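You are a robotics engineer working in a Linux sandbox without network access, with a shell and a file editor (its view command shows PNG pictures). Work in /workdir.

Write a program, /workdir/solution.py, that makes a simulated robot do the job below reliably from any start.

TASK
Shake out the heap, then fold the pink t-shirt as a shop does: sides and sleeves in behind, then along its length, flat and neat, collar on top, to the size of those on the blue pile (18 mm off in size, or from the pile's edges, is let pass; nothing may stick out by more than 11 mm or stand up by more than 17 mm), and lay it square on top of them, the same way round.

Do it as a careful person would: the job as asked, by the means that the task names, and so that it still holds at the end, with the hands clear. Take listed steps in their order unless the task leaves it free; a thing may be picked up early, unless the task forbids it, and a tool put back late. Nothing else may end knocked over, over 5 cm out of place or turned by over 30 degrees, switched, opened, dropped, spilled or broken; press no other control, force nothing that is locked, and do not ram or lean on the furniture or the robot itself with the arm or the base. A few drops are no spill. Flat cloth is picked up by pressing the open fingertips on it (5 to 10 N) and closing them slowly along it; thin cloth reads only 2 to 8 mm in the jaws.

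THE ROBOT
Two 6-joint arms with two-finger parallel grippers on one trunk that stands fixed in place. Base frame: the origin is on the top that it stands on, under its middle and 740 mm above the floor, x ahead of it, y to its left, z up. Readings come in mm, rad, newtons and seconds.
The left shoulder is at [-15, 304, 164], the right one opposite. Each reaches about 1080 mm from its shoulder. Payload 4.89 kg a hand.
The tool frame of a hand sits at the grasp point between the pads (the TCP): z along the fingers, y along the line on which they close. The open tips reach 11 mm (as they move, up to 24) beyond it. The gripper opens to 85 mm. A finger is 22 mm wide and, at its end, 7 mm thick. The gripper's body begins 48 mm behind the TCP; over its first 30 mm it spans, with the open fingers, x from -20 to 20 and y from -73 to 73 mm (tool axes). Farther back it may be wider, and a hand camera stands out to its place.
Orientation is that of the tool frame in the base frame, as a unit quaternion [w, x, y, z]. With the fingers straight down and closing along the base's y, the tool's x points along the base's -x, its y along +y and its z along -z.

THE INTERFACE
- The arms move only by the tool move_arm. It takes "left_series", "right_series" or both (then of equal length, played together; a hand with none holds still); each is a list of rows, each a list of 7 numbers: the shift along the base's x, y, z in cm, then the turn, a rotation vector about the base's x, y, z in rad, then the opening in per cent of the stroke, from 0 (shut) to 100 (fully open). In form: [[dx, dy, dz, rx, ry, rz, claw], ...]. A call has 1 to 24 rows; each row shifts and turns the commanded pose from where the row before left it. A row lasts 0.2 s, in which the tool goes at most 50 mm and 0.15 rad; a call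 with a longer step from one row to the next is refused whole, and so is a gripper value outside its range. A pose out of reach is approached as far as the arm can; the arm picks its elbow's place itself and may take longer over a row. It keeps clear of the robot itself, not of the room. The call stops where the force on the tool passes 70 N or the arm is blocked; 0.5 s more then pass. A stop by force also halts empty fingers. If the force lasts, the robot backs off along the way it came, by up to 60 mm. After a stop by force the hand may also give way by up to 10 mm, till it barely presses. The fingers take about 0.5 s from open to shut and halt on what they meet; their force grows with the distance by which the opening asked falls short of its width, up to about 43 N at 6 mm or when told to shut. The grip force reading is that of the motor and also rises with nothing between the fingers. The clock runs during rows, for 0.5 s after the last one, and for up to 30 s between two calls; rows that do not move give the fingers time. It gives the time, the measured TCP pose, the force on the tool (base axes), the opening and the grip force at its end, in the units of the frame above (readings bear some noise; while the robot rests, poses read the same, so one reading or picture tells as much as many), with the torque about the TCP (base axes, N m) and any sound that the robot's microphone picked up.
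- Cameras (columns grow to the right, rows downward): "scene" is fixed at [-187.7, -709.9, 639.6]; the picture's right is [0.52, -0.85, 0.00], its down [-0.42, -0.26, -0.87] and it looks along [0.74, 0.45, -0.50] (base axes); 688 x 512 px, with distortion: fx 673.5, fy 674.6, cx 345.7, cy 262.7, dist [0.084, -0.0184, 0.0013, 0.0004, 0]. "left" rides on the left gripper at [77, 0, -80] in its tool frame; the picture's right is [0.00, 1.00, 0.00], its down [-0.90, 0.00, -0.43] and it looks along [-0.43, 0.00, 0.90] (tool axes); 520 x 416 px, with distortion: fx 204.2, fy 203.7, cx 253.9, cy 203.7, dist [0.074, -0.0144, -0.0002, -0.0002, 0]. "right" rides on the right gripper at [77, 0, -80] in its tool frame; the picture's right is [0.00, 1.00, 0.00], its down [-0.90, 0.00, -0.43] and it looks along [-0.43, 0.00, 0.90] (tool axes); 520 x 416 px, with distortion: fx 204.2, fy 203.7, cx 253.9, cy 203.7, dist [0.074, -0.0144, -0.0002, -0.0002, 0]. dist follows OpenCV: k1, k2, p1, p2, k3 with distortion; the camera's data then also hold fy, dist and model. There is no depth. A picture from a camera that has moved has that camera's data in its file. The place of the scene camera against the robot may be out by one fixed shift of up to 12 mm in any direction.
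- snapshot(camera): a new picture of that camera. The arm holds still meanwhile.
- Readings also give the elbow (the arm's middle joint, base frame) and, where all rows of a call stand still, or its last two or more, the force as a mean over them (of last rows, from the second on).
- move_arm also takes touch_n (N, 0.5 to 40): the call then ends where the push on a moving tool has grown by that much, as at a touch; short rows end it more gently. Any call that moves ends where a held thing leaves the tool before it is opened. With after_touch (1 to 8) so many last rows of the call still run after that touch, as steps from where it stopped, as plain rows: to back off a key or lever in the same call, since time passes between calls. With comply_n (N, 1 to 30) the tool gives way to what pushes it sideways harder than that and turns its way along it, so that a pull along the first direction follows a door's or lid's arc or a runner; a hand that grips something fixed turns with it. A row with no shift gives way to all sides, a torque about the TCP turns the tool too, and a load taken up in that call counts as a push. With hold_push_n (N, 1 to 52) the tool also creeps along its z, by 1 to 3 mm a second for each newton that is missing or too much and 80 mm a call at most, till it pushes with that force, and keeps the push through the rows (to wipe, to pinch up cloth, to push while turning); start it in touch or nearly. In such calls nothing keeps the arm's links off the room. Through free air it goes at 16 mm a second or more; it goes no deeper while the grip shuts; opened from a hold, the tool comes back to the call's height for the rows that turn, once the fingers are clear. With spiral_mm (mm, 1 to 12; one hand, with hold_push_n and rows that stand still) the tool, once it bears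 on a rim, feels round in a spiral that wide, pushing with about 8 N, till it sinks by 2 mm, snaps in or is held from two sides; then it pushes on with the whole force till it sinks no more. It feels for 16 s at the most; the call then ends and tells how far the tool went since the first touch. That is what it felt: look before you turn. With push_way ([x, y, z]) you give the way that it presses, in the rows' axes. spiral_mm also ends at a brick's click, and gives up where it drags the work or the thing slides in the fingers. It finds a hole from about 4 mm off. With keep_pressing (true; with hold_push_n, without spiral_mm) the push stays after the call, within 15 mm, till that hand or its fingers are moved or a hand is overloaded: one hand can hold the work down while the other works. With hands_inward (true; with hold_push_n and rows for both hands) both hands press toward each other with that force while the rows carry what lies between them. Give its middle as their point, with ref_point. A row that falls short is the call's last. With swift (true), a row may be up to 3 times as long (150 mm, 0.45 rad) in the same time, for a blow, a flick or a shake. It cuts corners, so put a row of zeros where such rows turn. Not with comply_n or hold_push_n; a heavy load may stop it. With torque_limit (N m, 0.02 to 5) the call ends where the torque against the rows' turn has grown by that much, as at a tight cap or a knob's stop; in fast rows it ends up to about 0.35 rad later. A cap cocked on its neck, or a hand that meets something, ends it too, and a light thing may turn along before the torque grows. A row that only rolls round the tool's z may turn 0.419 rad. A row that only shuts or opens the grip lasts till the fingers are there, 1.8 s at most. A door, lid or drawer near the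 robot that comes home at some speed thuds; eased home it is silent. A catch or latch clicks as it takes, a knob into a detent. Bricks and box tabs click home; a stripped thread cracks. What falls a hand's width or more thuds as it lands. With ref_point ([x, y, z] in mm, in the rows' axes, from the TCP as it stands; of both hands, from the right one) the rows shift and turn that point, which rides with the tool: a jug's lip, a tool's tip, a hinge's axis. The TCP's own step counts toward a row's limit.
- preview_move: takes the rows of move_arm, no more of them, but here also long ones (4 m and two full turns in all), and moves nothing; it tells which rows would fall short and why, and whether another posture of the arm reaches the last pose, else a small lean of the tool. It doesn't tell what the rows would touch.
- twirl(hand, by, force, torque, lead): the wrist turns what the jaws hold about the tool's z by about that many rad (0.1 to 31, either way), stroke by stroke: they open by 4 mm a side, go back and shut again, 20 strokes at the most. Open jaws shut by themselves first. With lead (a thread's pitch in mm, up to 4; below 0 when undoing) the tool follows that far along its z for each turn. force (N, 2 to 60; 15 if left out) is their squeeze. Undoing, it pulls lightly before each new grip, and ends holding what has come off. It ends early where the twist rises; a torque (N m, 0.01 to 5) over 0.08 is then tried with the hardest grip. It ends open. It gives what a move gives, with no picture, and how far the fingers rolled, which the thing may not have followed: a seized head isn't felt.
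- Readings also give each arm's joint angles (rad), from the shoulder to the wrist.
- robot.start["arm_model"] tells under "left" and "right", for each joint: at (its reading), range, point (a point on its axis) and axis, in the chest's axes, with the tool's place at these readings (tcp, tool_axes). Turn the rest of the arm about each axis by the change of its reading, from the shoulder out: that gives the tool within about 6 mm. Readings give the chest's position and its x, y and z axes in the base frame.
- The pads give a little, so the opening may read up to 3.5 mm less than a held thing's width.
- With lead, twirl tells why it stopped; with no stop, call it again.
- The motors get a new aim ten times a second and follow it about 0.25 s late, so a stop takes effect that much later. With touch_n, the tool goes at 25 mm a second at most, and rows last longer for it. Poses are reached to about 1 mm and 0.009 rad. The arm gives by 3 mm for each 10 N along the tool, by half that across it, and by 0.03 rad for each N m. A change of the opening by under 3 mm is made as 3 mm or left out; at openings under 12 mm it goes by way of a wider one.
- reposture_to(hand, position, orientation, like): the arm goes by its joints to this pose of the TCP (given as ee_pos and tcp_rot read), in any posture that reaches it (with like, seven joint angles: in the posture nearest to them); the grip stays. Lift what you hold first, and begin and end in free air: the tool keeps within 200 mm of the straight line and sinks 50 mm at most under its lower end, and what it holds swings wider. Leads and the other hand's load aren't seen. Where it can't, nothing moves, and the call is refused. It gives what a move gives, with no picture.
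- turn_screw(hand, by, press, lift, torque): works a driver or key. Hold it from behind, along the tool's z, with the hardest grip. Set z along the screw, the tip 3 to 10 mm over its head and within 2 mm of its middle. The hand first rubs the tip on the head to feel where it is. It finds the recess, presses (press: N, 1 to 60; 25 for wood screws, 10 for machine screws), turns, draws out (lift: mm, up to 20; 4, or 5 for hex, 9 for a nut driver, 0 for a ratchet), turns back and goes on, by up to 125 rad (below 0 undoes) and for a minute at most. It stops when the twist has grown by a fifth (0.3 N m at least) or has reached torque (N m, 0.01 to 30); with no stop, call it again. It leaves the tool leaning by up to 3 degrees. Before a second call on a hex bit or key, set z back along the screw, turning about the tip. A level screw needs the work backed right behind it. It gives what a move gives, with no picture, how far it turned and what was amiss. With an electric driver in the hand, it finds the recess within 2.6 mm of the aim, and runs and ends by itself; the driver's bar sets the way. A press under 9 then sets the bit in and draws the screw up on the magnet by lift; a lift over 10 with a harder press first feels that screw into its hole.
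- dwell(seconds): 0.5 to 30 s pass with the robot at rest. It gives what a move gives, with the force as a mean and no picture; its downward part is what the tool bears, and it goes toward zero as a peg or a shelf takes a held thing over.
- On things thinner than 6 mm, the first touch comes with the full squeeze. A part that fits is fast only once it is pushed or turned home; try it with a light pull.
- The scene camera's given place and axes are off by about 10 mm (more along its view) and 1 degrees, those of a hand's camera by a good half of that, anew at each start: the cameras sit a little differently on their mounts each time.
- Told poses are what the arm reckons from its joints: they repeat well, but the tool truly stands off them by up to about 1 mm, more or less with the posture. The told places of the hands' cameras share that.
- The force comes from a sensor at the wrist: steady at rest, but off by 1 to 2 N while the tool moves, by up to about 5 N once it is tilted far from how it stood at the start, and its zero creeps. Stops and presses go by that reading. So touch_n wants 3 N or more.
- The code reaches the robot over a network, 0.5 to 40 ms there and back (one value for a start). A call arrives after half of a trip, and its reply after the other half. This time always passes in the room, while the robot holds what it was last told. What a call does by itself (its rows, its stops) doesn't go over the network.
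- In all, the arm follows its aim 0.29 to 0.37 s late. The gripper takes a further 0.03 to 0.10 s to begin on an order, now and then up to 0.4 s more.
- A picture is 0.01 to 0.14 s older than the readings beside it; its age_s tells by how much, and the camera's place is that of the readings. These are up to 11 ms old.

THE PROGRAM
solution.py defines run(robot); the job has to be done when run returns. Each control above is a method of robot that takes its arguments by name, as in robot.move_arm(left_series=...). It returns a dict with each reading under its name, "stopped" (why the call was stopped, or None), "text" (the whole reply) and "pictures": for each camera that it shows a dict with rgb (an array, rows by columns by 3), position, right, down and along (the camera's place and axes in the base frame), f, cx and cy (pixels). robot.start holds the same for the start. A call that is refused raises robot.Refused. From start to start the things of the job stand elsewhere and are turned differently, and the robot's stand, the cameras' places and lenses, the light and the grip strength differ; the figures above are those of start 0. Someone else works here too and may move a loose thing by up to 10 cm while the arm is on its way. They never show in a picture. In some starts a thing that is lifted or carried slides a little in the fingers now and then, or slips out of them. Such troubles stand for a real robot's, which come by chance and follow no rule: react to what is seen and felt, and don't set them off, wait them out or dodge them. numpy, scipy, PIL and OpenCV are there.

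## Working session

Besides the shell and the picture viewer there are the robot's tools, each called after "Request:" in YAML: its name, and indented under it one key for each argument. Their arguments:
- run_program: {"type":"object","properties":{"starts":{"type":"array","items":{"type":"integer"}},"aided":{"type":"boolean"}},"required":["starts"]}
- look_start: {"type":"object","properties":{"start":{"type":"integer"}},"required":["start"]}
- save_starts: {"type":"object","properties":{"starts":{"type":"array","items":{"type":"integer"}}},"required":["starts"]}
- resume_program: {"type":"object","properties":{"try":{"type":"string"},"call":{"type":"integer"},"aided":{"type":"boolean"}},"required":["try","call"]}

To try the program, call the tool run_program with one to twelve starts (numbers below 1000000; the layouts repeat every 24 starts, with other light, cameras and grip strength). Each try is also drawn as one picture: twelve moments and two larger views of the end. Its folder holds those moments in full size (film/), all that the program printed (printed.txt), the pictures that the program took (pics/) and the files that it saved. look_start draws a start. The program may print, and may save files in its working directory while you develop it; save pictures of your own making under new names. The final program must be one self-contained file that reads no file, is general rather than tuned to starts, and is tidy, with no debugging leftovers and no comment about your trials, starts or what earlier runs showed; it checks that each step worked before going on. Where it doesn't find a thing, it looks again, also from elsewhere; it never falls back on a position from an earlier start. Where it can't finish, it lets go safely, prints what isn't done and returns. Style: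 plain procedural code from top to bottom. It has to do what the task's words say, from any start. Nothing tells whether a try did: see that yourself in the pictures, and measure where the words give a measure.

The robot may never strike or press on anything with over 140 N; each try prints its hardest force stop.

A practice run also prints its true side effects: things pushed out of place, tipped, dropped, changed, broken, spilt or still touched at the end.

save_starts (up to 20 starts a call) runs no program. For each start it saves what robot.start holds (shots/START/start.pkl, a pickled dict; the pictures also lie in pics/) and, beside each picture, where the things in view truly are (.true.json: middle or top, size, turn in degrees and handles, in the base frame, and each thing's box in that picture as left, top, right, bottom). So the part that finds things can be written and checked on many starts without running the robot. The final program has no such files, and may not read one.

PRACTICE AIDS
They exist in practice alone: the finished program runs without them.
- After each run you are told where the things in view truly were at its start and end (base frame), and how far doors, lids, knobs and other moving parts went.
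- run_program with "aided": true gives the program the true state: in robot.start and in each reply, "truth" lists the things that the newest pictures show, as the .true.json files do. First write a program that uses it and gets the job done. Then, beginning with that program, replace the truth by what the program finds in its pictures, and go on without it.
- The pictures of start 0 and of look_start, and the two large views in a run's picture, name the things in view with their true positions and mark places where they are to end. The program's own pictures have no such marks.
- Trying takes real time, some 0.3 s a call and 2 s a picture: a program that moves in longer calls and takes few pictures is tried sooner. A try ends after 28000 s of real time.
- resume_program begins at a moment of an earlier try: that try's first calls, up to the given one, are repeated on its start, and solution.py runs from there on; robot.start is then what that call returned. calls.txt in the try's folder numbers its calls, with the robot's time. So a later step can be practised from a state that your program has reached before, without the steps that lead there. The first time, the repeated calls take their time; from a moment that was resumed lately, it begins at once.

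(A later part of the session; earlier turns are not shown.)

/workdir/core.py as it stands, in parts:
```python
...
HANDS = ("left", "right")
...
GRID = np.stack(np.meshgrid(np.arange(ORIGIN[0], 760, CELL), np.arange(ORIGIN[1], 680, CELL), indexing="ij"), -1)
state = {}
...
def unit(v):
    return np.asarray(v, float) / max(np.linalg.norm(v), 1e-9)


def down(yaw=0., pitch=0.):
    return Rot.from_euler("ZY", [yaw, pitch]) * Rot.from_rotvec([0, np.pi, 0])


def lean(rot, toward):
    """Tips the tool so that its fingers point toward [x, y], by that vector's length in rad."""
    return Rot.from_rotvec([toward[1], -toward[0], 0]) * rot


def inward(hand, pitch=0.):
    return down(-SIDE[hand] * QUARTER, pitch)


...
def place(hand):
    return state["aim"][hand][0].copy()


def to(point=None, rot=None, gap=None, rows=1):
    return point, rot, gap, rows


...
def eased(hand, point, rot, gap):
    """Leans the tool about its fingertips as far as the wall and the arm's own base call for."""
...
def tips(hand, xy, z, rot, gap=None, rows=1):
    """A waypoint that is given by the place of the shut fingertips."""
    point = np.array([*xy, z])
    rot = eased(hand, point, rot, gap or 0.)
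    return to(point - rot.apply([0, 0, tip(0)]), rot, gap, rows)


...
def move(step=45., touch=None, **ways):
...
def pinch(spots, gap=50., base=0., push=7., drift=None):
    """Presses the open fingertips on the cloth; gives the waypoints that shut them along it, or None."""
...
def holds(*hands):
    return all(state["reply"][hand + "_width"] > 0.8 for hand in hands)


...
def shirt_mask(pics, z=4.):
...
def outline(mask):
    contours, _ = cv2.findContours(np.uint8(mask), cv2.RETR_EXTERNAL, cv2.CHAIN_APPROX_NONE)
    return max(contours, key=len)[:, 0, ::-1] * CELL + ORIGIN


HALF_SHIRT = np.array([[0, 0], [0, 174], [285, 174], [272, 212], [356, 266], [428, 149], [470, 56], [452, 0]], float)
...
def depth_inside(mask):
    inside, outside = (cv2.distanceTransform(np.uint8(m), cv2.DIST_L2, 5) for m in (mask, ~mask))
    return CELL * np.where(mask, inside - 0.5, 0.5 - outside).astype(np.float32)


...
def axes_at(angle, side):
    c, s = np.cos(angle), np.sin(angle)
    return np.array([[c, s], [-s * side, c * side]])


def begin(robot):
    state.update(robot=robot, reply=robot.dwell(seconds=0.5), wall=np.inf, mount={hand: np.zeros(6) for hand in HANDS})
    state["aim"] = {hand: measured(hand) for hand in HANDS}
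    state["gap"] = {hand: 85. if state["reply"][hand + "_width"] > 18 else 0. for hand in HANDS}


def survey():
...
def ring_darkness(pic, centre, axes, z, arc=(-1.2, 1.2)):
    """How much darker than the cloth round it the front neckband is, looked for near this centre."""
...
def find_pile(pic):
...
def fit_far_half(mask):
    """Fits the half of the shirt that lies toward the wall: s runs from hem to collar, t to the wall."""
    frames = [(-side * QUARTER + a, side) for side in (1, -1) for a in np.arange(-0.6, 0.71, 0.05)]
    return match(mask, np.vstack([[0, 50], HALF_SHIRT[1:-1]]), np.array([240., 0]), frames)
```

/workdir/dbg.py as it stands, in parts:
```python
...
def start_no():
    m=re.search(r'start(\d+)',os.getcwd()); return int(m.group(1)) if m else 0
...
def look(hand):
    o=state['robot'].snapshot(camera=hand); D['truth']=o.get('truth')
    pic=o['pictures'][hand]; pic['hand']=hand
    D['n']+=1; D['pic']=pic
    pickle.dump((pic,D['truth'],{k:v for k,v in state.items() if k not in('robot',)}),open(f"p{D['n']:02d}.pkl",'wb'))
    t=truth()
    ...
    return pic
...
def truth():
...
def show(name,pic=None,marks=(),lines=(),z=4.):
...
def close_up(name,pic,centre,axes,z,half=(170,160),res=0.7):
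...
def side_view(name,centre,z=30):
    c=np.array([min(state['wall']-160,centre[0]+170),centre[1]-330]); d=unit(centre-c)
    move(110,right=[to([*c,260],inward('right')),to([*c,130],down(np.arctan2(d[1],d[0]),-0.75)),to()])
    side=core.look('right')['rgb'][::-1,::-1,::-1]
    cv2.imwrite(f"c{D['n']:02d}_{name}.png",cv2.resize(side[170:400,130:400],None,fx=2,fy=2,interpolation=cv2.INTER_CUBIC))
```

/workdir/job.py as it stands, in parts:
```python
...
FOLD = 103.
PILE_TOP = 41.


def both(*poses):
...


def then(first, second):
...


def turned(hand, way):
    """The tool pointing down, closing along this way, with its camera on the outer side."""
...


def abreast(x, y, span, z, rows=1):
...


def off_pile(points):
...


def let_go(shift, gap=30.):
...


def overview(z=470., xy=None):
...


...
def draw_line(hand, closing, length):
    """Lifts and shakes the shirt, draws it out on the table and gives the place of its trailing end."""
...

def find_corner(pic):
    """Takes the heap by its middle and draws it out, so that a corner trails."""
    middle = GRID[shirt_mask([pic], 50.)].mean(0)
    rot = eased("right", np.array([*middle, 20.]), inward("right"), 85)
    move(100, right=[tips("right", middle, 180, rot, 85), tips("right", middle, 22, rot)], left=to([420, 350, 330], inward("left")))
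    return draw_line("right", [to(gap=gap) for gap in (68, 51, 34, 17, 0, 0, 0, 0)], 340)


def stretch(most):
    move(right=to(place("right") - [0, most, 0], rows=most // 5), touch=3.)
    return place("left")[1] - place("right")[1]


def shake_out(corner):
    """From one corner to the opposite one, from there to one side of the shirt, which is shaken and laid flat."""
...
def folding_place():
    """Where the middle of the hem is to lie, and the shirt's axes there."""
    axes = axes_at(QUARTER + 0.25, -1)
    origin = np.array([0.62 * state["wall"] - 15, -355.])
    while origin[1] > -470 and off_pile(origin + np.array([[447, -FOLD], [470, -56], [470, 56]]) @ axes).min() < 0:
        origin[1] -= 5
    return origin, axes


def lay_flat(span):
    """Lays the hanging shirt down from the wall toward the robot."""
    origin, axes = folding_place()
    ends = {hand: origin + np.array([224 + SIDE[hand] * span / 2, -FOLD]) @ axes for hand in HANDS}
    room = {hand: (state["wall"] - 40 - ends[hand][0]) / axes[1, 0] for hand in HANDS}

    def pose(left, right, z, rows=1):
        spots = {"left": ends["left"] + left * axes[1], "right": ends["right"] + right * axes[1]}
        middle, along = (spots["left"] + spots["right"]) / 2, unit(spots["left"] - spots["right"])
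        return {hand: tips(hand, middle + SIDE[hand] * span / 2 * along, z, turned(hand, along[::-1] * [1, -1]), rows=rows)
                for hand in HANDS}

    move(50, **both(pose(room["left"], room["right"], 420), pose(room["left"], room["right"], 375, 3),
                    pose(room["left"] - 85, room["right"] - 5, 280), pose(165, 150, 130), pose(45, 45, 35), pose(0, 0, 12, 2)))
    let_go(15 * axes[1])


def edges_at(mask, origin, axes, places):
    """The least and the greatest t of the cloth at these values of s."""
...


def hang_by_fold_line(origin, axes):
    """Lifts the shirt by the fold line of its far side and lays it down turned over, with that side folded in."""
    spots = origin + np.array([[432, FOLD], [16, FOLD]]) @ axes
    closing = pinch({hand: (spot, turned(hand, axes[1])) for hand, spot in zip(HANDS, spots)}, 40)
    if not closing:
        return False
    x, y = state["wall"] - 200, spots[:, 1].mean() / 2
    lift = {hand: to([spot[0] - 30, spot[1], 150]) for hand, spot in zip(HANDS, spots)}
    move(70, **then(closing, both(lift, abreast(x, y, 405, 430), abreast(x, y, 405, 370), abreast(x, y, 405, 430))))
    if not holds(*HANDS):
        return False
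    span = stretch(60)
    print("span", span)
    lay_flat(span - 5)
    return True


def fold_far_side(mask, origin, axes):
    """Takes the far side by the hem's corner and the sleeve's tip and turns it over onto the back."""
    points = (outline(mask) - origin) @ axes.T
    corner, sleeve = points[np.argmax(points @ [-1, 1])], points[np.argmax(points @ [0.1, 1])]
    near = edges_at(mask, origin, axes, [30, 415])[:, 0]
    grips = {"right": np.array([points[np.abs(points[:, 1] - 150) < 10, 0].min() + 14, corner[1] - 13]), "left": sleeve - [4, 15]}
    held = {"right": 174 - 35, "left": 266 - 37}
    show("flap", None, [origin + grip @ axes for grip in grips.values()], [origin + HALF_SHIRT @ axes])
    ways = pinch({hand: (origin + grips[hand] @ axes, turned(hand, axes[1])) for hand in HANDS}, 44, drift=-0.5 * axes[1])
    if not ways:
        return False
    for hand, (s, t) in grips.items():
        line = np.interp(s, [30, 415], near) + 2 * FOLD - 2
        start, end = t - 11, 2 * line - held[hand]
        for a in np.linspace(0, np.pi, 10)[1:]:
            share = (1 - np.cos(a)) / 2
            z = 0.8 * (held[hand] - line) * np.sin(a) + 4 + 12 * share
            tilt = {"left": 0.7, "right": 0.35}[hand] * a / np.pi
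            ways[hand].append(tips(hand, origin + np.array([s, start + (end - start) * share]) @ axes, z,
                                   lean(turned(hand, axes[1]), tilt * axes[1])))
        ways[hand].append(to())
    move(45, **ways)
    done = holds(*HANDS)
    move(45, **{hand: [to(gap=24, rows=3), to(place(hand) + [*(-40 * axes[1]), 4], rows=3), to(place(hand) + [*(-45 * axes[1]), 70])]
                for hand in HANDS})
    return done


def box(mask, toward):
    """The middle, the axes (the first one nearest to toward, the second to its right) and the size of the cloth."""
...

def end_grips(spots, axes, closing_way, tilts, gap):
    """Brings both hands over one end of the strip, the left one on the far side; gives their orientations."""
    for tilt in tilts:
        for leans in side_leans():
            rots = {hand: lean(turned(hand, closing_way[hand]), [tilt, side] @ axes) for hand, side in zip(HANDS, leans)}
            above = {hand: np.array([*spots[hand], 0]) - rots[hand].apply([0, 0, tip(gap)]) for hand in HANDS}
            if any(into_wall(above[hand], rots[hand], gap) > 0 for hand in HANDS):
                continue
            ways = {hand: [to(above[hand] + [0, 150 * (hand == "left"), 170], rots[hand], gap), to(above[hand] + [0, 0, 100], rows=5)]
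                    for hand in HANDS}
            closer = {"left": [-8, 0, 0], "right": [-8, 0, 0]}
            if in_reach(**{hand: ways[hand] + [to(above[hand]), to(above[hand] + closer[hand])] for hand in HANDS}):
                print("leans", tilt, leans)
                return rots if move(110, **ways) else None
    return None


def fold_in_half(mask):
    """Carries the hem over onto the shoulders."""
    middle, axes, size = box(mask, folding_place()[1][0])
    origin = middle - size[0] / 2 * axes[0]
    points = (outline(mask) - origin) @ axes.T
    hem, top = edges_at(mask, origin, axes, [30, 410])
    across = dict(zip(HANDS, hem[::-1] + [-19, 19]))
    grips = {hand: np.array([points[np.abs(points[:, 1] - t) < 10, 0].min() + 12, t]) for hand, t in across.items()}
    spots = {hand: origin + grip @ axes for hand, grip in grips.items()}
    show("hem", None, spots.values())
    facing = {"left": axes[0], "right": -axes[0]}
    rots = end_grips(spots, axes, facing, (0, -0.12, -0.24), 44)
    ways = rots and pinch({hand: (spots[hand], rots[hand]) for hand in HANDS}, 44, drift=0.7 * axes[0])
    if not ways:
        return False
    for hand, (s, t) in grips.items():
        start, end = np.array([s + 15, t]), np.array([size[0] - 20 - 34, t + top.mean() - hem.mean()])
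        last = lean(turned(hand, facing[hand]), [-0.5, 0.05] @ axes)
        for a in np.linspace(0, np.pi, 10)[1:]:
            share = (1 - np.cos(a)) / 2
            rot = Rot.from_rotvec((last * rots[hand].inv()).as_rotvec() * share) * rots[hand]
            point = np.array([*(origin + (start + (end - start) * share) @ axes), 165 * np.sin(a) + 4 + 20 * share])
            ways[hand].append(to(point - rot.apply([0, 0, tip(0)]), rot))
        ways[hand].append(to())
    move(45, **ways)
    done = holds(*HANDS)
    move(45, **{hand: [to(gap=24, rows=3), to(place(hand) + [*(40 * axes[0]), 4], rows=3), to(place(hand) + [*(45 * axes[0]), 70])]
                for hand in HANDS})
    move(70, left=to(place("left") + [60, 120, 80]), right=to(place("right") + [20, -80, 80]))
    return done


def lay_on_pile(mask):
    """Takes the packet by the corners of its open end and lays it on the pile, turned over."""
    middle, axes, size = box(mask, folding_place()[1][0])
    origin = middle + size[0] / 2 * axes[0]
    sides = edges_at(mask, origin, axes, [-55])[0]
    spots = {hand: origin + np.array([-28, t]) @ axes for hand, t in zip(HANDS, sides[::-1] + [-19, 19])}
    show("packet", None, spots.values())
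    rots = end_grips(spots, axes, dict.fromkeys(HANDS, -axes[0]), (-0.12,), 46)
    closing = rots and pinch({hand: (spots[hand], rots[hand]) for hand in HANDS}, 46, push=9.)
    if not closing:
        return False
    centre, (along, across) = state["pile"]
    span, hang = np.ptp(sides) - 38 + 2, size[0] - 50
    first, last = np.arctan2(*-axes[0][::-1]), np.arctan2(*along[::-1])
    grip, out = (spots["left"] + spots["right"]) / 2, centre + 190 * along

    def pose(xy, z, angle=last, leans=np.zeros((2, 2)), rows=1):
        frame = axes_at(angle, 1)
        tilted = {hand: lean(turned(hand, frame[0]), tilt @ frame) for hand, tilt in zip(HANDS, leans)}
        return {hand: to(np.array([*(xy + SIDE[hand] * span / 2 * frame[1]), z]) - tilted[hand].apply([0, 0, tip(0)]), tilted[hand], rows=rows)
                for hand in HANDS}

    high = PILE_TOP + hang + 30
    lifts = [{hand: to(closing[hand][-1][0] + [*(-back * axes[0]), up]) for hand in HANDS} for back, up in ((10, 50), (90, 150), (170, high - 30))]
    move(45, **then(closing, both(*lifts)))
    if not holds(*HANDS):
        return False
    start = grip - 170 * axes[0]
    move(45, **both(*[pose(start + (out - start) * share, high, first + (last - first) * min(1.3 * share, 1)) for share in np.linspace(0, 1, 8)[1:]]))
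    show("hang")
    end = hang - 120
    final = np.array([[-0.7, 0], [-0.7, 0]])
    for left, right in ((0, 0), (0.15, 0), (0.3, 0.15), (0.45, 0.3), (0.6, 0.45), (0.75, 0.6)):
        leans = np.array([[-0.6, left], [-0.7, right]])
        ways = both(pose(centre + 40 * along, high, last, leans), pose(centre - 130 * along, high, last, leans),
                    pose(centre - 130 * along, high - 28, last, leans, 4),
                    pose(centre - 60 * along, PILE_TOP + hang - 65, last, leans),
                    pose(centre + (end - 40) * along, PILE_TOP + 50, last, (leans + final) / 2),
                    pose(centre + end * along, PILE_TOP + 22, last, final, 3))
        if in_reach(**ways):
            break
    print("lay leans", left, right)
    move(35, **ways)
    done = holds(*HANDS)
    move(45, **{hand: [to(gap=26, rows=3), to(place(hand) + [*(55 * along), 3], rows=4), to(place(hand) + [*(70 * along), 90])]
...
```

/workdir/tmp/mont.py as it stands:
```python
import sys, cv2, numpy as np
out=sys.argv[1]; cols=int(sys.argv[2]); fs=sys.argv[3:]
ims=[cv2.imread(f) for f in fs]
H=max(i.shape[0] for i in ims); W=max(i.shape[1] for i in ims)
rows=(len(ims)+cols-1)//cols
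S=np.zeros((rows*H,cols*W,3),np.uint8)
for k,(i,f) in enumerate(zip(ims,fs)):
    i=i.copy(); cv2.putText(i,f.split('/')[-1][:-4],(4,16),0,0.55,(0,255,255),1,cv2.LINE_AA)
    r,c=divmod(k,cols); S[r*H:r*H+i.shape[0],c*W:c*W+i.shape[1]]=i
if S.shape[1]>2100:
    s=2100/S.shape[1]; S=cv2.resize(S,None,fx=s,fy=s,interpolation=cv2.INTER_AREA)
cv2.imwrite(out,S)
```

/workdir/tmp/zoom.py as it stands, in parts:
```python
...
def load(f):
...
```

```bash
cd /workdir; ls runs/025_start0; python3 tmp/mont.py tmp/m.png 3 runs/025_start0/c*.png runs/025_start0/o*.png runs/025_start0/s*_hang.png; cut -c1-220 runs/025_start0/log.txt
```

```text
c32_packet.png
c33_result.png
c34_side.png
calls.txt
film
film.png
log.txt
o31_hem.png
o32_packet.png
p31.pkl
p32.pkl
p33.pkl
p34.pkl
pics
printed.txt
s32_hang.png
solution.py
TRUTH 31 {'centre': [293.0, -144.0, 7.0], 'top_z': 35.0, 'own_corners': [[408.0, -378.0, 20.0], [346.0, -380.0, 9.0], [318.0, -1.0, 7.0], [239.0, -20.0, 27.0]], 'lies_open': 0.49, 'neck': [254.0, 70.0, 2.0]}
[350s t=144.9] L[ 448 -360  139] F[  6.1  40.  -18. ] w44.7 g0.1 R[ 298 -405  128] F[ -6.3 -38.7  17.5] w44.4 g0.2 
[353s t=146.0] L[ 444 -364   58] F[ 1.8 13.7 22.7] w44.7 g0.0 R[ 289 -399   41] F[ -2.2 -14.6 -22.9] w44.4 g0.0 
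[358s t=147.1] L[ 445 -365   39] F[ 3.  14.1 29.5] w44.7 g0.1 R[ 290 -398   24] F[ -6.3 -10.4   3.9] w46.7 g9.1 
[400s t=153.5] L[312  57  45] F[-1.8 -0.4  0.6] w0.0 g34.3 R[162  10  44] F[-0.1 -0.1 -0.7] w3.2 g42.8 
[406s t=154.4] L[312  57  45] F[-1.7 -0.2  0.4] w0.0 g34.2 R[162  10  44] F[-0.3 -0.1 -0.5] w3.2 g42.1 
[419s t=157.8] L[299  99 115] F[-1.9  0.2 -0.2] w24.1 g0.1 R[150  53 114] F[ 0.  -0.4 -0.8] w24.4 g0.1 
[420s t=159.0] L[358 219 194] F[-1.6  0.2 -0.1] w24.1 g0.0 R[169 -27 194] F[ 0.4  0.2 -1.2] w24.4 g0.1 
[421s t=160.7] L[401 400 350] F[-0.7  0.  -0.2] w85.3 g0.0 R[297 -36 329] F[ 0.  -1.   0.1] w85.3 g0.0 
TRUTH 32 {'centre': [261.0, -75.0, 15.0], 'top_z': 50.0, 'own_corners': [[184.0, -116.0, 31.0], [218.0, 45.0, 17.0], [317.0, -12.0, 7.0], [240.0, -32.0, 19.0]], 'lies_open': 0.25, 'neck': [251.0, 58.0, 2.0]}
[425s t=165.2] L[303  58 122] F[-0.6  0.6  0.6] w46.4 g0.0 R[161  16 120] F[-0.4  0.   0.2] w46.1 g0.0 
[429s t=167.2] L[303  58  51] F[-0.7  0.   0.6] w46.4 g0.0 R[161  16  50] F[ 0.3  0.  -0.2] w46.1 g0.0 
[434s t=168.2] L[302  57  27] F[-0.6 -0.2  4. ] w46.4 g0.2 R[161  16  25] F[-0.1 -0.2  3.4] w46.4 g0.5 
[482s t=173.1] L[ 350 -105  264] F[-1.1  0.4 -0.2] w4.3 g43.0 R[ 209 -148  262] F[ 0.4  0.2 -0.8] w4.3 g43.0 
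[520s t=177.6] L[369 300 294] F[-0.4 -1.1  0. ] w4.1 g42.7 R[403 154 292] F[-0.3  0.6 -0.9] w4.3 g42.8 
[585s t=183.4] L[263 275  91] F[-1.3 -0.2  1.4] w4.1 g42.9 R[297 130  90] F[ 0.1 -2.2 -0.6] w4.1 g42.7 
[598s t=184.3] L[276 278  81] F[-1.5  0.3  1.6] w4.1 g42.6 R[310 132  81] F[-0.4 -1.6 -0.1] w4.1 g42.6 
[626s t=187.0] L[344 294 171] F[-1.1  0.8  1. ] w26.1 g0.1 R[378 148 170] F[ 0.4 -2.2 -1.4] w26.1 g0.2 
[631s t=190.3] L[219 901 340] F[ 0.3 -0.6  0. ] w85.3 g0.1 R[232 184 330] F[ 0.7 -2.  -0.2] w84.7 g0.0 
TRUTH 33 {'centre': [194.0, 163.0, 63.0], 'top_z': 97.0, 'own_corners': [[203.0, 84.0, 34.0], [318.0, 181.0, 43.0], [200.0, 246.0, 49.0], [236.0, 177.0, 49.0]], 'lies_open': 0.22, 'neck': [299.0, 227.0, 49.0]}
[635s t=193.1] L[220 900 340] F[ 0.1 -0.3  0. ] w85.3 g0.1 R[ 372 -146  130] F[ 0.6 -1.4 -0.3] w84.7 g0.0 
TRUTH 34 {'centre': [194.0, 163.0, 63.0], 'top_z': 97.0, 'own_corners': [[203.0, 84.0, 34.0], [318.0, 181.0, 43.0], [200.0, 246.0, 49.0], [236.0, 177.0, 49.0]], 'lies_open': 0.22, 'neck': [299.0, 227.0, 49.0]}
```

View /workdir/tmp/m.png

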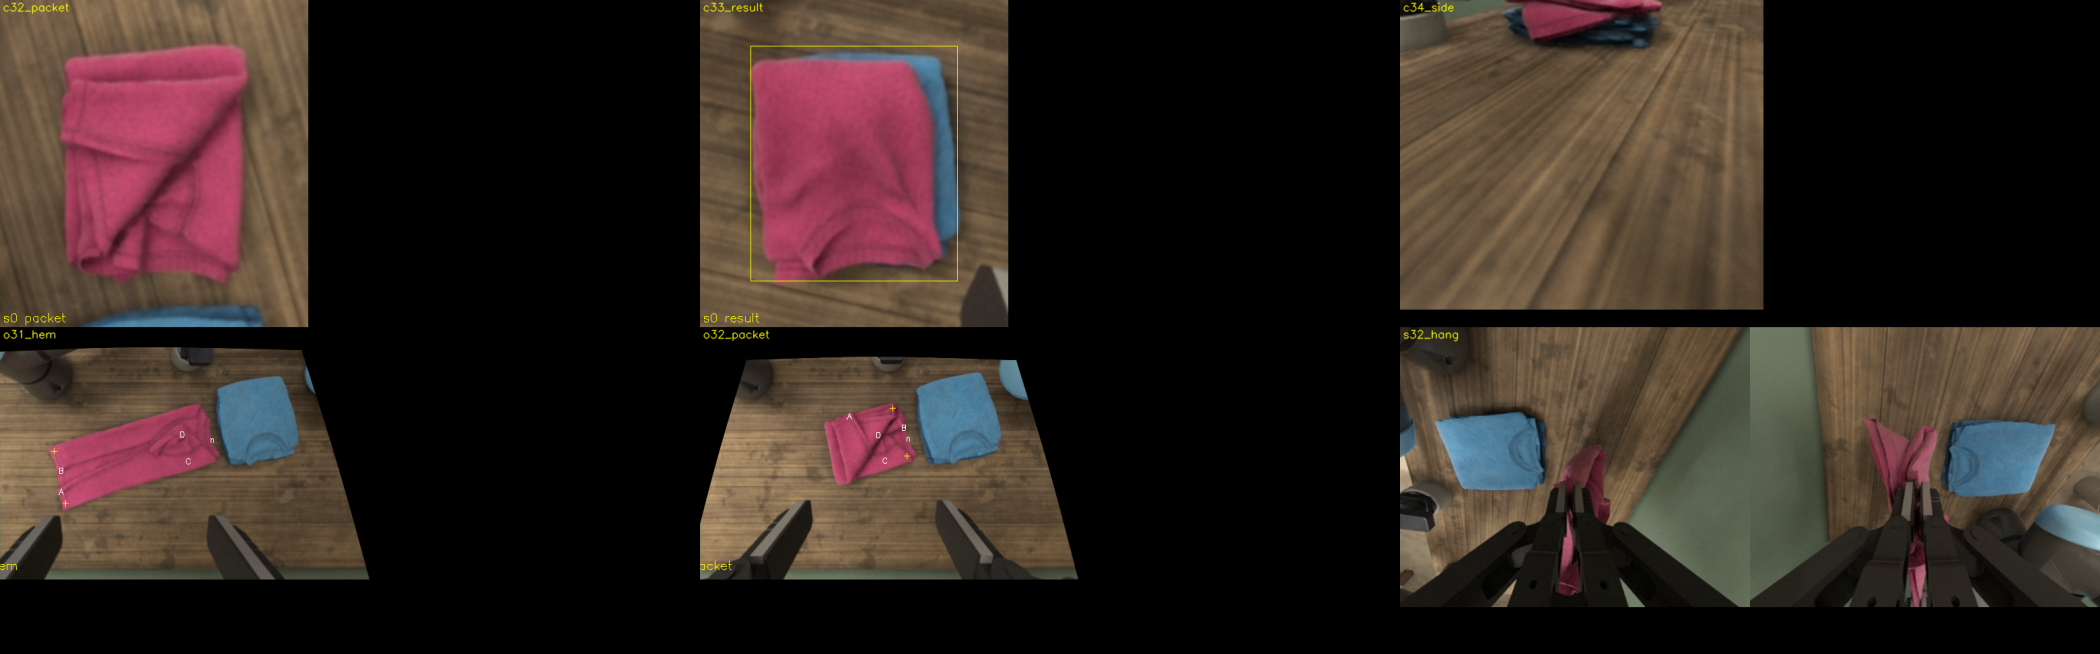

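```bash
cd /workdir; python3 - <<'E'
s=open('job.py').read()
s=s.replace('''def end_grips(spots, axes, closing_way, tilts, gap):''','''def end_grips(spots, axes, tilts, gap):''')
s=s.replace('turned(hand, closing_way[hand])','turned(hand, -axes[0])')
s=s.replace('''    facing = {"left": axes[0], "right": -axes[0]}
    rots = end_grips(spots, axes, facing, (0, -0.12, -0.24), 44)''','''    rots = end_grips(spots, axes, (0, -0.12, -0.24), 44)''')
s=s.replace('last = lean(turned(hand, facing[hand]), [-0.5, 0.05] @ axes)','last = lean(turned(hand, -axes[0]), [-0.15, 0] @ axes)')
s=s.replace('end_grips(spots, axes, dict.fromkeys(HANDS, -axes[0]), (-0.12,), 46)','end_grips(spots, axes, (-0.12,), 46)')
s=s.replace('''    move(45, **{hand: [to(gap=24, rows=3), to(place(hand) + [*(40 * axes[0]), 4], rows=3), to(place(hand) + [*(45 * axes[0]), 70])]
                for hand in HANDS})''','''    move(45, **{hand: [to(gap=20, rows=3), to(place(hand) + [*(38 * axes[0]), -3], rows=3), to(place(hand) + [*(42 * axes[0]), 70])]
                for hand in HANDS})''')
open('job.py','w').write(s)
s=open('dbg.py').read()
s=s.replace("side[170:400,130:400]","side[110:300,140:400]")
open('dbg.py','w').write(s)
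E
```

```text
(no output)
```

Request:
resume_program:
  try: "024_start0"
  call: 63
  aided: true

```text
start 0: the program ran to its end; ended at 200 s after 32 calls; force stops 0; side effects: none; picture: runs/026_start0/film.png
truly, at the start (base frame, mm): pink t-shirt middle [429.0, -371.0, 35.0], its own corners (two of the hem, then the upper outer ends) [[349.0, -359.0, 2.0], [426.0, -348.0, 1.0], [435.0, -471.0, 1.0], [376.0, -292.0, 3.0]], the middle of its top edge [516.0, -432.0, 2.0], 17% lying open
truly, at the end (base frame, mm): pink t-shirt middle [192.0, 180.0, 57.0], its own corners (two of the hem, then the upper outer ends) [[303.0, 246.0, 61.0], [316.0, 163.0, 63.0], [201.0, 244.0, 63.0], [190.0, 165.0, 50.0]], the middle of its top edge [282.0, 223.0, 51.0], 26% lying open; folded blue t-shirt middle [197.0, 189.0, 31.0], turned -75.0 degrees; folded blue t-shirt middle [210.0, 198.0, 10.0], turned -79.0 degrees
leans 0 (0, -0.1)
True
[262.5 -48.1] [-0.3  1. ] [247.4 202.5]
leans -0.12 (0, 0)
lay leans 0.3 0.15
True
```

```bash
cd /workdir; R=runs/026_start0; python3 tmp/mont.py tmp/m.png 3 $R/c*.png $R/s*_hang.png; cut -c1-220 $R/log.txt
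```

```text
TRUTH 31 {'centre': [293.0, -144.0, 7.0], 'top_z': 35.0, 'own_corners': [[408.0, -378.0, 20.0], [346.0, -380.0, 9.0], [318.0, -1.0, 7.0], [239.0, -20.0, 27.0]], 'lies_open': 0.49, 'neck': [254.0, 70.0, 2.0]}
[7s t=145.3] L[ 442 -364  122] F[0. 0. 0.] w44.7 g0.1 R[ 290 -398  121] F[-0.3  0.1 -0.2] w44.4 g0.2 
[8s t=146.4] L[ 442 -365   48] F[-0.3 -0.2  0.2] w44.7 g0.1 R[ 293 -397   50] F[-0.3 -0.2 -0.2] w44.4 g0.0 
[14s t=147.5] L[ 442 -365   26] F[-0.6  0.6  6.3] w44.7 g1.0 R[ 293 -398   26] F[-1.2 -0.7  8.4] w44.7 g1.1 
[87s t=157.8] L[315  50  48] F[-0.6  0.1  1. ] w4.1 g8.0 R[166   3  48] F[-0.1  0.3  0.1] w4.9 g6.8 
[96s t=158.6] L[315  50  48] F[-0.8  0.3  0.8] w4.1 g7.8 R[166   3  47] F[ 0.1 -0.1 -0.2] w4.9 g6.9 
[115s t=161.1] L[302  90 117] F[-0.5  0.4 -0.2] w20.0 g0.1 R[154  43 117] F[-0.5  0.7 -0.5] w19.7 g0.1 
[118s t=162.3] L[362 210 197] F[-0.5 -0.3 -0.4] w20.0 g0.0 R[173 -37 197] F[-0.1 -0.3 -0.9] w19.7 g0.1 
[120s t=165.2] L[399 401 350] F[-0.2 -0.6 -0.1] w85.3 g0.0 R[297 -37 330] F[-0.3 -0.9 -0.6] w84.7 g0.0 
TRUTH 32 {'centre': [266.0, -54.0, 12.0], 'top_z': 39.0, 'own_corners': [[268.0, 75.0, 5.0], [192.0, 47.0, 8.0], [318.0, -4.0, 6.0], [240.0, -24.0, 21.0]], 'lies_open': 0.25, 'neck': [253.0, 66.0, 2.0]}
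[126s t=168.8] L[312  71 121] F[-0.4  0.3  0.2] w46.4 g0.0 R[159  23 121] F[ 0.2 -0.2 -0.4] w46.1 g0.0 
[129s t=169.9] L[312  72  50] F[-0.7  0.4  0.5] w46.4 g0.0 R[159  23  50] F[-0.5  0.1  0.1] w46.1 g0.0 
[137s t=170.9] L[313  70  28] F[-0.1 -1.7  7. ] w46.4 g0.0 R[160  23  26] F[0.1 0.  3.4] w46.1 g1.0 
[264s t=179.9] L[361 -92 263] F[-0.9  0.1 -0.5] w4.9 g42.4 R[ 208 -139  262] F[-0.1  0.2 -0.7] w4.9 g43.1 
[337s t=184.4] L[368 307 292] F[ 0.2 -0.6 -0.2] w4.3 g43.2 R[404 149 292] F[-0.2  0.2 -0.4] w4.9 g43.1 
[395s t=190.0] L[260 281  91] F[-1.5 -0.1  1.4] w4.3 g42.6 R[296 122  90] F[ 0.7 -2.4 -1. ] w4.9 g43.0 
[404s t=190.9] L[273 285  81] F[-1.9  0.4  1.5] w4.3 g43.3 R[309 126  82] F[ 0.6 -2.1 -0.3] w4.9 g43.0 
[419s t=193.5] L[341 301 172] F[-1.   0.8  1.2] w26.4 g0.0 R[377 142 172] F[ 1.2 -2.3 -1.3] w25.5 g0.1 
[421s t=196.9] L[220 901 341] F[-0.1  0.   0.3] w85.3 g0.3 R[231 184 331] F[ 0.4 -1.5 -0.9] w85.3 g0.1 
TRUTH 33 {'centre': [192.0, 180.0, 57.0], 'top_z': 85.0, 'own_corners': [[303.0, 246.0, 61.0], [316.0, 163.0, 63.0], [201.0, 244.0, 63.0], [190.0, 165.0, 50.0]], 'lies_open': 0.26, 'neck': [282.0, 223.0, 51.0]}
[425s t=199.7] L[220 901 341] F[-0.2  0.1  0. ] w85.3 g0.0 R[ 371 -146  131] F[ 0.5 -1.8 -0.1] w85.3 g0.0 
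TRUTH 34 {'centre': [192.0, 180.0, 57.0], 'top_z': 85.0, 'own_corners': [[303.0, 246.0, 61.0], [316.0, 163.0, 63.0], [201.0, 244.0, 63.0], [190.0, 165.0, 50.0]], 'lies_open': 0.26, 'neck': [282.0, 223.0, 51.0]}
```

View /workdir/tmp/m.png

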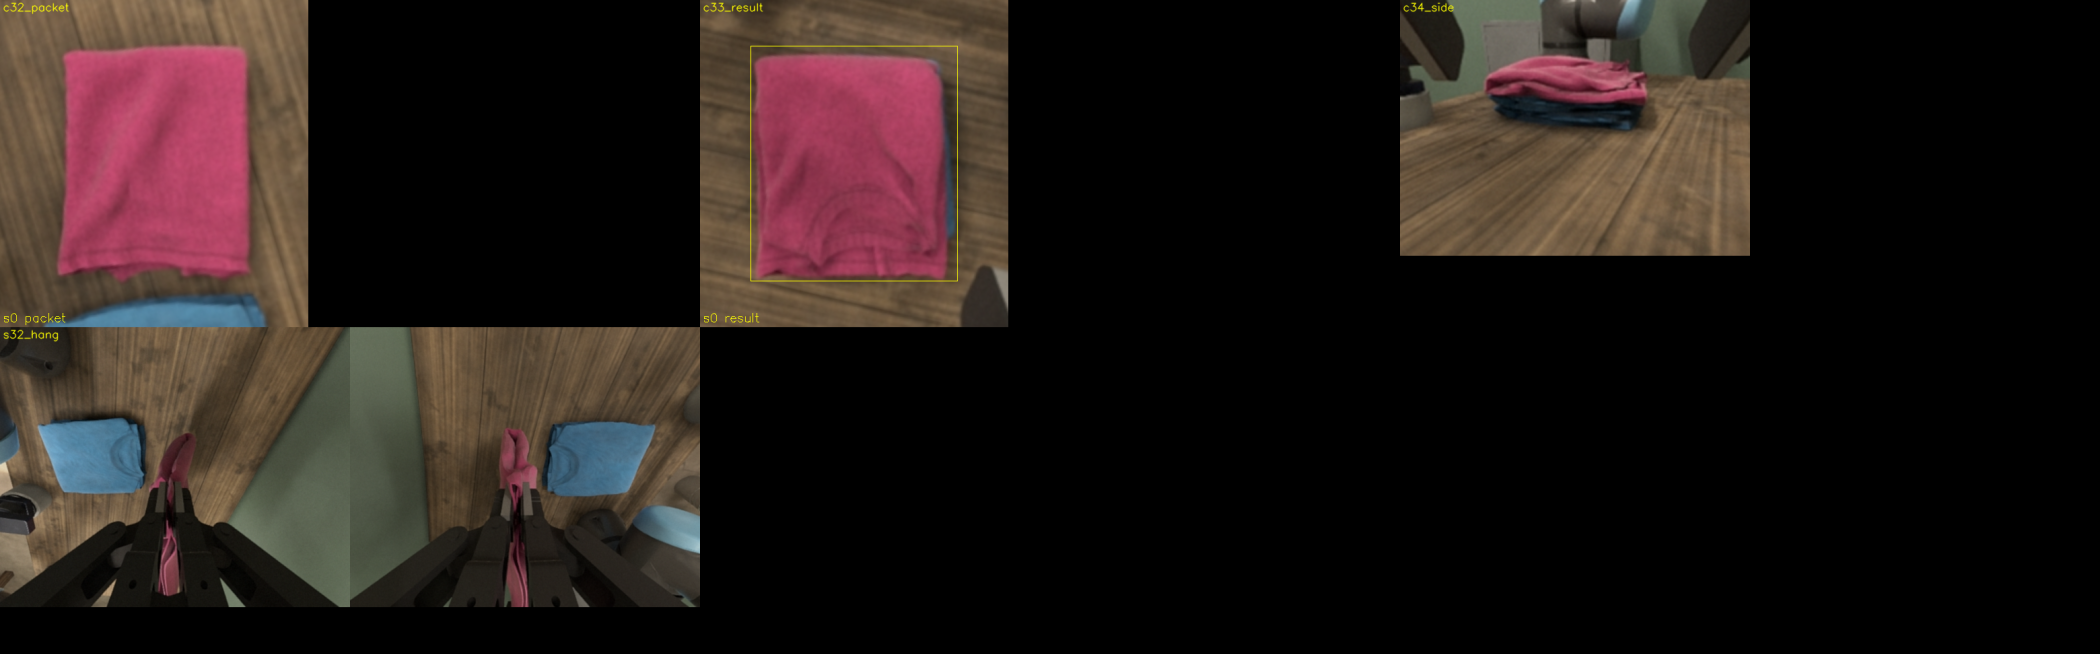

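```bash
cd /workdir; python3 - <<'E'
import cv2,numpy as np
R='runs/026_start0/'
a=cv2.resize(cv2.imread(R+'c33_result.png'),None,fx=1.5,fy=1.5,interpolation=cv2.INTER_CUBIC)
b=cv2.resize(cv2.imread(R+'c34_side.png')[40:230,90:420],None,fx=3,fy=3,interpolation=cv2.INTER_CUBIC)
H=max(a.shape[0],b.shape[0])
cv2.imwrite('tmp/m.png',np.hstack([np.pad(i,((0,H-i.shape[0]),(0,0),(0,0))) for i in (a,b)]))
import pickle
for k in (32,33,34):
    print(pickle.load(open(R+f'p{k}.pkl','rb'))[1])
E
```

```text
[{'name': 'pink t-shirt', 'centre': [266.0, -54.0, 12.0], 'corners': [[138.0, 34.0, 21.0], [206.0, -176.0, 29.0], [386.0, -134.0, 12.0], [323.0, 85.0, 28.0]], 'top_z': 39.0, 'own_corners': [[268.0, 75.0, 5.0], [192.0, 47.0, 8.0], [318.0, -4.0, 6.0], [240.0, -24.0, 21.0]], 'lies_open': 0.25, 'neck': [253.0, 66.0, 2.0]}, {'name': 'folded blue t-shirt', 'centre': [197.0, 188.0, 31.0], 'size': [215.0, 244.0, 21.0], 'yaw': -76.0, 'tilt': 0, 'foot_top_z': [21.0, 41.0]}, {'name': 'folded blue t-shirt', 'centre': [211.0, 197.0, 10.0], 'size': [215.0, 244.0, 21.0], 'yaw': -80.0, 'tilt': 0, 'foot_top_z': [-2.0, 22.0]}]
[{'name': 'pink t-shirt', 'centre': [192.0, 180.0, 57.0], 'corners': [[80.0, 247.0, 49.0], [121.0, 63.0, 46.0], [341.0, 113.0, 54.0], [298.0, 304.0, 48.0]], 'top_z': 85.0, 'own_corners': [[303.0, 246.0, 61.0], [316.0, 163.0, 63.0], [201.0, 244.0, 63.0], [190.0, 165.0, 50.0]], 'lies_open': 0.26, 'neck': [282.0, 223.0, 51.0]}, {'name': 'folded blue t-shirt', 'centre': [197.0, 189.0, 31.0], 'size': [215.0, 244.0, 21.0], 'yaw': -75.0, 'tilt': 0, 'foot_top_z': [21.0, 41.0]}, {'name': 'folded blue t-shirt', 'centre': [210.0, 198.0, 10.0], 'size': [215.0, 244.0, 21.0], 'yaw': -79.0, 'tilt': 0, 'foot_top_z': [-2.0, 22.0]}]
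[{'name': 'pink t-shirt', 'centre': [192.0, 180.0, 57.0], 'corners': [[80.0, 247.0, 49.0], [121.0, 63.0, 46.0], [341.0, 113.0, 54.0], [298.0, 304.0, 48.0]], 'top_z': 85.0, 'own_corners': [[303.0, 246.0, 61.0], [316.0, 163.0, 63.0], [201.0, 244.0, 63.0], [190.0, 165.0, 50.0]], 'lies_open': 0.26, 'neck': [282.0, 223.0, 51.0]}, {'name': 'folded blue t-shirt', 'centre': [197.0, 189.0, 31.0], 'size': [215.0, 244.0, 21.0], 'yaw': -75.0, 'tilt': 0, 'foot_top_z': [21.0, 41.0]}, {'name': 'folded blue t-shirt', 'centre': [210.0, 198.0, 10.0], 'size': [215.0, 244.0, 21.0], 'yaw': -79.0, 'tilt': 0, 'foot_top_z': [-2.0, 22.0]}]
```

View /workdir/tmp/m.png

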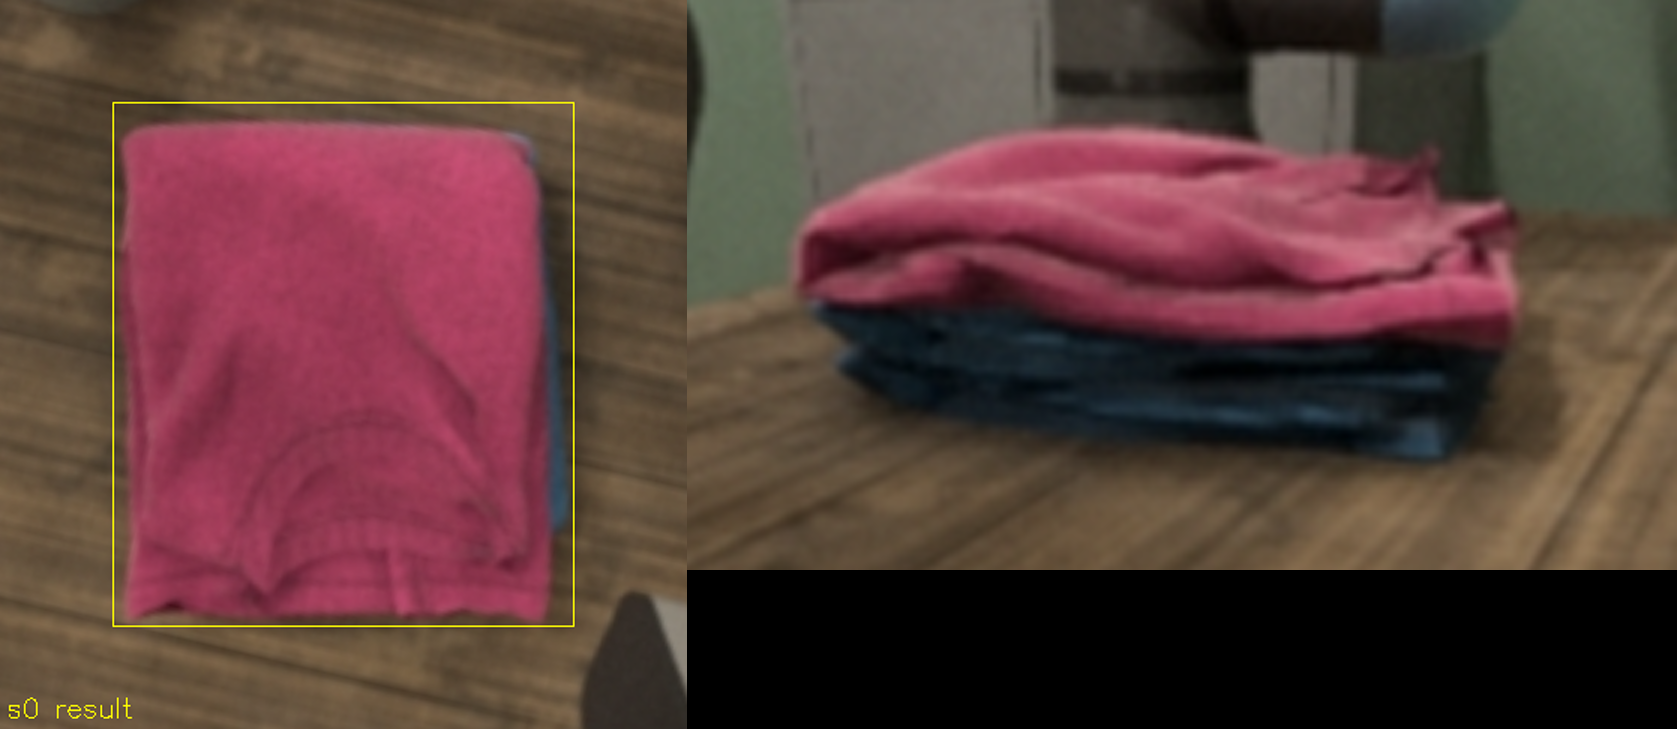

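```bash
cd /workdir; python3 - <<'E'
s=open('job.py').read()
def sub(a,b,n=1):
    global s
    assert s.count(a)>=1,a
    s=s.replace(a,b)
def between(a,b,new):
    global s
    i=s.index(a); j=s.index(b,i+1) if b else len(s)
    s=s[:i]+new+s[j:]
sub('PILE_TOP = 41.\n','PILE_TOP = 41.\nV = dict(sleeve="tip", tilt=0., wipe=14., gap=34.)\n')
between('def find_corner','def stretch','''def find_corner(pic, heaped):
    """Takes the shirt by its middle and draws it out, so that a corner trails; gives that corner's place."""
    mask = shirt_mask([pic], 50. if heaped else 10.)
    if not mask.any():
        return None
    middle = GRID[mask].mean(0) if heaped else GRID.reshape(-1, 2)[np.argmax(depth_inside(mask))]
    rot = eased("right", np.array([*middle, 20.]), inward("right"), 85)
    move(100, right=tips("right", middle, 180, rot, 85), left=to([420, 450, 330], inward("left")))
    if heaped:
        move(100, right=tips("right", middle, 22, rot))
        closing = {"right": [to(gap=gap) for gap in (68, 51, 34, 17, 0, 0, 0, 0)]}
    else:
        closing = pinch({"right": (middle, rot)}, base=PILE_TOP * (off_pile(middle) < 25))
    return closing and draw_line("right", closing["right"], 340 if heaped else 420)


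''')
sub('''np.array([[447, -FOLD], [470, -56], [470, 56]])''','''np.array([[465, -FOLD], [490, -85], [490, 0], [490, 85]])''')
sub('(state["wall"] - 40 - ends[hand][0])','(state["wall"] - 28 - ends[hand][0])')
sub('''pose(room["left"], room["right"], 375, 3),
                    pose(room["left"] - 85, room["right"] - 5, 280), pose(165, 150, 130), pose(45, 45, 35), pose(0, 0, 12, 2)))''',
'''pose(room["left"], room["right"], 378, 3),
                    pose(260, min(room["right"], 290), 275), pose(130, 150, 130), pose(38, 45, 35), pose(0, 0, 12, 2)))''')
sub('''    move(70, **then(closing, both(lift, abreast(x, y, 405, 430), abreast(x, y, 405, 370), abreast(x, y, 405, 430))))''',
    '''    move(80, **then(closing, both(lift, abreast(x, y, 410, 430), abreast(x, y, 410, 370), abreast(x, y, 410, 430))))''')
sub('span = stretch(60)','span = stretch(50)')
sub('lay_flat(span - 5)','lay_flat(span - 10)')
between('def fold_far_side','def box','''def near_fold(mask, origin, axes):
    """The frame of the fold on the robot's side, with its origin at the hem, and how far that fold is from straight."""
    places = np.arange(30, 420, 32.)
    edge = edges_at(mask, origin, axes, places)[:, 0]
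    slope, offset = np.polyfit(places, edge, 1)
    along = unit([1, slope] @ axes)
    return origin + offset * axes[1], np.array([along, [along[1], -along[0]]]), np.abs(edge - offset - slope * places).max()


def landmarks(mask, origin, axes):
    """The hem's far corner, the far sleeve's tip and the middle between the collar's tips, in the near fold's frame."""
    points = (outline(mask) - origin) @ axes.T
    collar = [points[np.argmax(points[:, 0] - 999 * (np.abs(points[:, 1] - FOLD - t) > 35))] for t in (-56, 56)]
    return points[np.argmax(points @ [-1, 1])], points[np.argmax(points @ [0.1, 1])], np.mean(collar, 0)


def fold_first_side():
    """Turns the shirt over by a fold line till it lies flat, back up, with its near side folded in.

    Gives its mask and the fold's frame; else the place of a corner to start again from, or None."""
    for cycle in range(6):
        pic = overview()
        mask = shirt_mask([pic])
        origin, axes, share = fit_far_half(mask)
        show("flat", pic, [], [origin + HALF_SHIRT @ axes])
        print("fit", round(share, 2), "collar side", round(axes[0, 1], 2))
        if share < 0.45:
            return None, None
        if axes[0, 1] < 0:
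            return None, origin + np.array([415, 135]) @ axes
        if cycle:
            start, frame, bow = near_fold(mask, origin, axes)
            corner, sleeve, collar = landmarks(mask, start, frame)
            front = ring_darkness(pic, start + (collar - [13, 0]) @ frame, frame, 3.)
            print("  bow", round(bow), "corner", corner, "sleeve", sleeve, "collar", collar, "front", round(front, 3))
            if (share > 0.65 and front < 0.03 and bow < 9 and abs(corner[1] - FOLD - 174) < 16 and abs(collar[1] - FOLD) < 14
                    and sleeve[1] - collar[1] > 225 and abs(collar[0] - corner[0] - 472) < 25):
                return (mask, start, frame), None
        if not hang_by_fold_line(origin, axes):
            return None, None
    return None, None


def fold_far_side(mask, origin, axes):
    """Takes the far side by the hem's corner and the sleeve's tip and turns it over onto the back."""
    points = (outline(mask) - origin) @ axes.T
    corner, sleeve, collar = landmarks(mask, origin, axes)
    edge = points[np.abs(points[:, 0] - corner[0] - 16) < 8, 1].max()
    gap = V["gap"]
    pins = {"right": np.array([corner[0] + 14, edge - 27]), "left": sleeve - [3, gap - 8]}
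    slack = {"right": 0, "left": max(collar[1] + 262 - sleeve[1], 0)}
    if V["sleeve"] == "middle":
        s = sleeve[0] - 30
        pins["left"] = np.array([s, points[np.abs(points[:, 0] - s) < 4, 1].max() - gap + 10])
    show("flap", None, [origin + pin @ axes for pin in pins.values()])
    ways = pinch({hand: (origin + (pins[hand] + [0, gap / 2]) @ axes, turned(hand, axes[1])) for hand in HANDS}, gap,
                 drift=-0.8 * axes[1])
    if not ways:
        return False
    line, rest, wipes = 2 * FOLD + 2, {"right": 10, "left": V["wipe"]}, {}
    for hand, (s, t) in pins.items():
        reach = t + slack[hand] - line
        for a in np.linspace(0, np.pi, 10)[1:]:
            share = (1 - np.cos(a)) / 2
            spot = origin + np.array([s, t + (line - reach - t) * share]) @ axes
            rot = lean(turned(hand, axes[1]), V["tilt"] * share * axes[1])
            ways[hand].append(tips(hand, spot, 0.8 * reach * np.sin(a) + 4 + (rest[hand] - 2) * share, rot))
        ways[hand].append(to())
        wipes[hand] = [to(gap=20, rows=3)] + [tips(hand, spot - far * axes[1], z, turned(hand, axes[1]), rows=rows)
                                              for far, z, rows in ((8, rest[hand], 1), (45, rest[hand], 3), (50, 80, 1))]
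    move(45, **ways)
    done = holds(*HANDS)
    move(45, **wipes)
    return done


''')
sub('np.array([size[0] - 20 - 34, t + top.mean() - hem.mean()])','np.array([size[0] - 72, t + top.mean() - hem.mean()])')
sub('''grips = {hand: np.array([points[np.abs(points[:, 1] - t) < 10, 0].min() + 12, t])''','''grips = {hand: np.array([points[np.abs(points[:, 1] - t) < 10, 0].min() + 10, t])''')
sub('''np.array([-28, t]) @ axes''','''np.array([-30, t]) @ axes''')
sub('''(-0.12,), 46)''','''(-0.12,), 50)''')
sub('''for hand in HANDS}, 46, push=9.)''','''for hand in HANDS}, 50, push=9., drift=-0.8 * axes[0])''')
sub('''size[0] - 50
''','''size[0] - 58
''')
sub('end = hang - 120','end = 70')
sub('''pose(centre - 130 * along, high, last, leans),
                    pose(centre - 130 * along, high - 28, last, leans, 4),
                    pose(centre - 60 * along, PILE_TOP + hang - 65, last, leans),''','''pose(centre - 136 * along, high, last, leans),
                    pose(centre - 136 * along, high - 36, last, leans, 4),
                    pose(centre - 60 * along, PILE_TOP + hang - 70, last, leans),''')
s+='''

def locate_pile(pic):
    found = find_pile(pic)
    if found and found[2] > 0.5:
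        state["pile"] = found[0], found[1] @ axes_at(0.023, 1)
    print("pile", found and (found[0], found[1][0], round(found[2], 2), np.round(found[3], 3)))
    return bool(found and found[2] > 0.5)


def look_at_packet():
    origin, axes = folding_place()
    x, y = origin + np.array([330, 0]) @ axes
    centre = state["pile"][0]
    move(110, left=[to([max(centre[0] + 90, 240), max(centre[1], y + 240), 300], down(0, 0.4), 85), to()],
         right=[to([x + 30, y - 10, 330], down(0, 0.3), 85), to()])
    locate_pile(look("left"))
    return look("right")
'''
open('job.py','w').write(s)
E
cat > solution.py <<'E'
import sys
sys.path.insert(0,'/workdir')
from dbg import *
from job import *
import job
STARTS=[0,1,2,3,6,9,11,14,16,18,21,22]
def over_pile():
    c,ax=state['pile']
    move(110,left=[to([400,420,330],inward('left'),85),to([400,560,400],down()),to([300,740,400],down(0.6)),to([220,900,340],down(1.2))],right=[to(),to([350,100,330],down(0.5,0.2),85),to([max(c[0]+30,160),c[1],330],down(0,0.44)),to(),to()])
    return look('right')
def run(robot):
    k=STARTS.index(start_no()) if start_no() in STARTS else start_no()
    V.update([dict(sleeve='tip',tilt=0.,wipe=14.,gap=34.),dict(sleeve='middle',tilt=0.,wipe=14.,gap=34.),dict(sleeve='tip',tilt=0.35,wipe=11.,gap=30.)][k%3]); print(V)
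    begin(robot); pics=survey(); print('wall',state['wall'])
    if not locate_pile(pics[4]): return
    corner=find_corner(look('right'),True); flat=None
    for n in range(2):
        if corner is None: corner=find_corner(overview(),False)
        if corner is None or not shake_out(corner): let_go([0,0],60); corner=None; print('shake failed'); continue
        flat,corner=fold_first_side()
        if flat: break
    if not flat: return
    mask,o,ax=flat
    if not fold_far_side(*flat): print('flap lost')
    pic=overview(400.,o+[235,103]@ax); mask=shirt_mask([pic],8.); e=edges_at(mask,o,ax,[30,130,230,330,415])
    print('strip',e[:,0],e[:,1]-e[:,0],'top',truth()['top_z']); close_up('strip',pic,o+[235,103]@ax,ax[::-1],8,(140,270))
    if not fold_in_half(mask): print('hem lost'); return
    pic=look_at_packet(); mask=shirt_mask([pic],14.); m,ax,size=box(mask,ax[0]); print('packet',size,'top',truth()['top_z']); close_up('packet',pic,m,ax,14)
    print(lay_on_pile(mask)); c,ax=state['pile']
    pic=over_pile(); close_up('result',pic,c,ax,58); m,a,size=box(shirt_mask([pic],58.),ax[0]); print('result',(m-c)@ax.T,size,np.degrees(np.arcsin(a[0]@ax[1])).round(1),'top',truth()['top_z'])
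    side_view('side',c)
E
python3 -c "
import sys; sys.path.insert(0,'/workdir')
import solution" && python3 -m pyflakes job.py 2>/dev/null | grep -v "may be undefined\|unable to detect"
```

```text
(no output)
```

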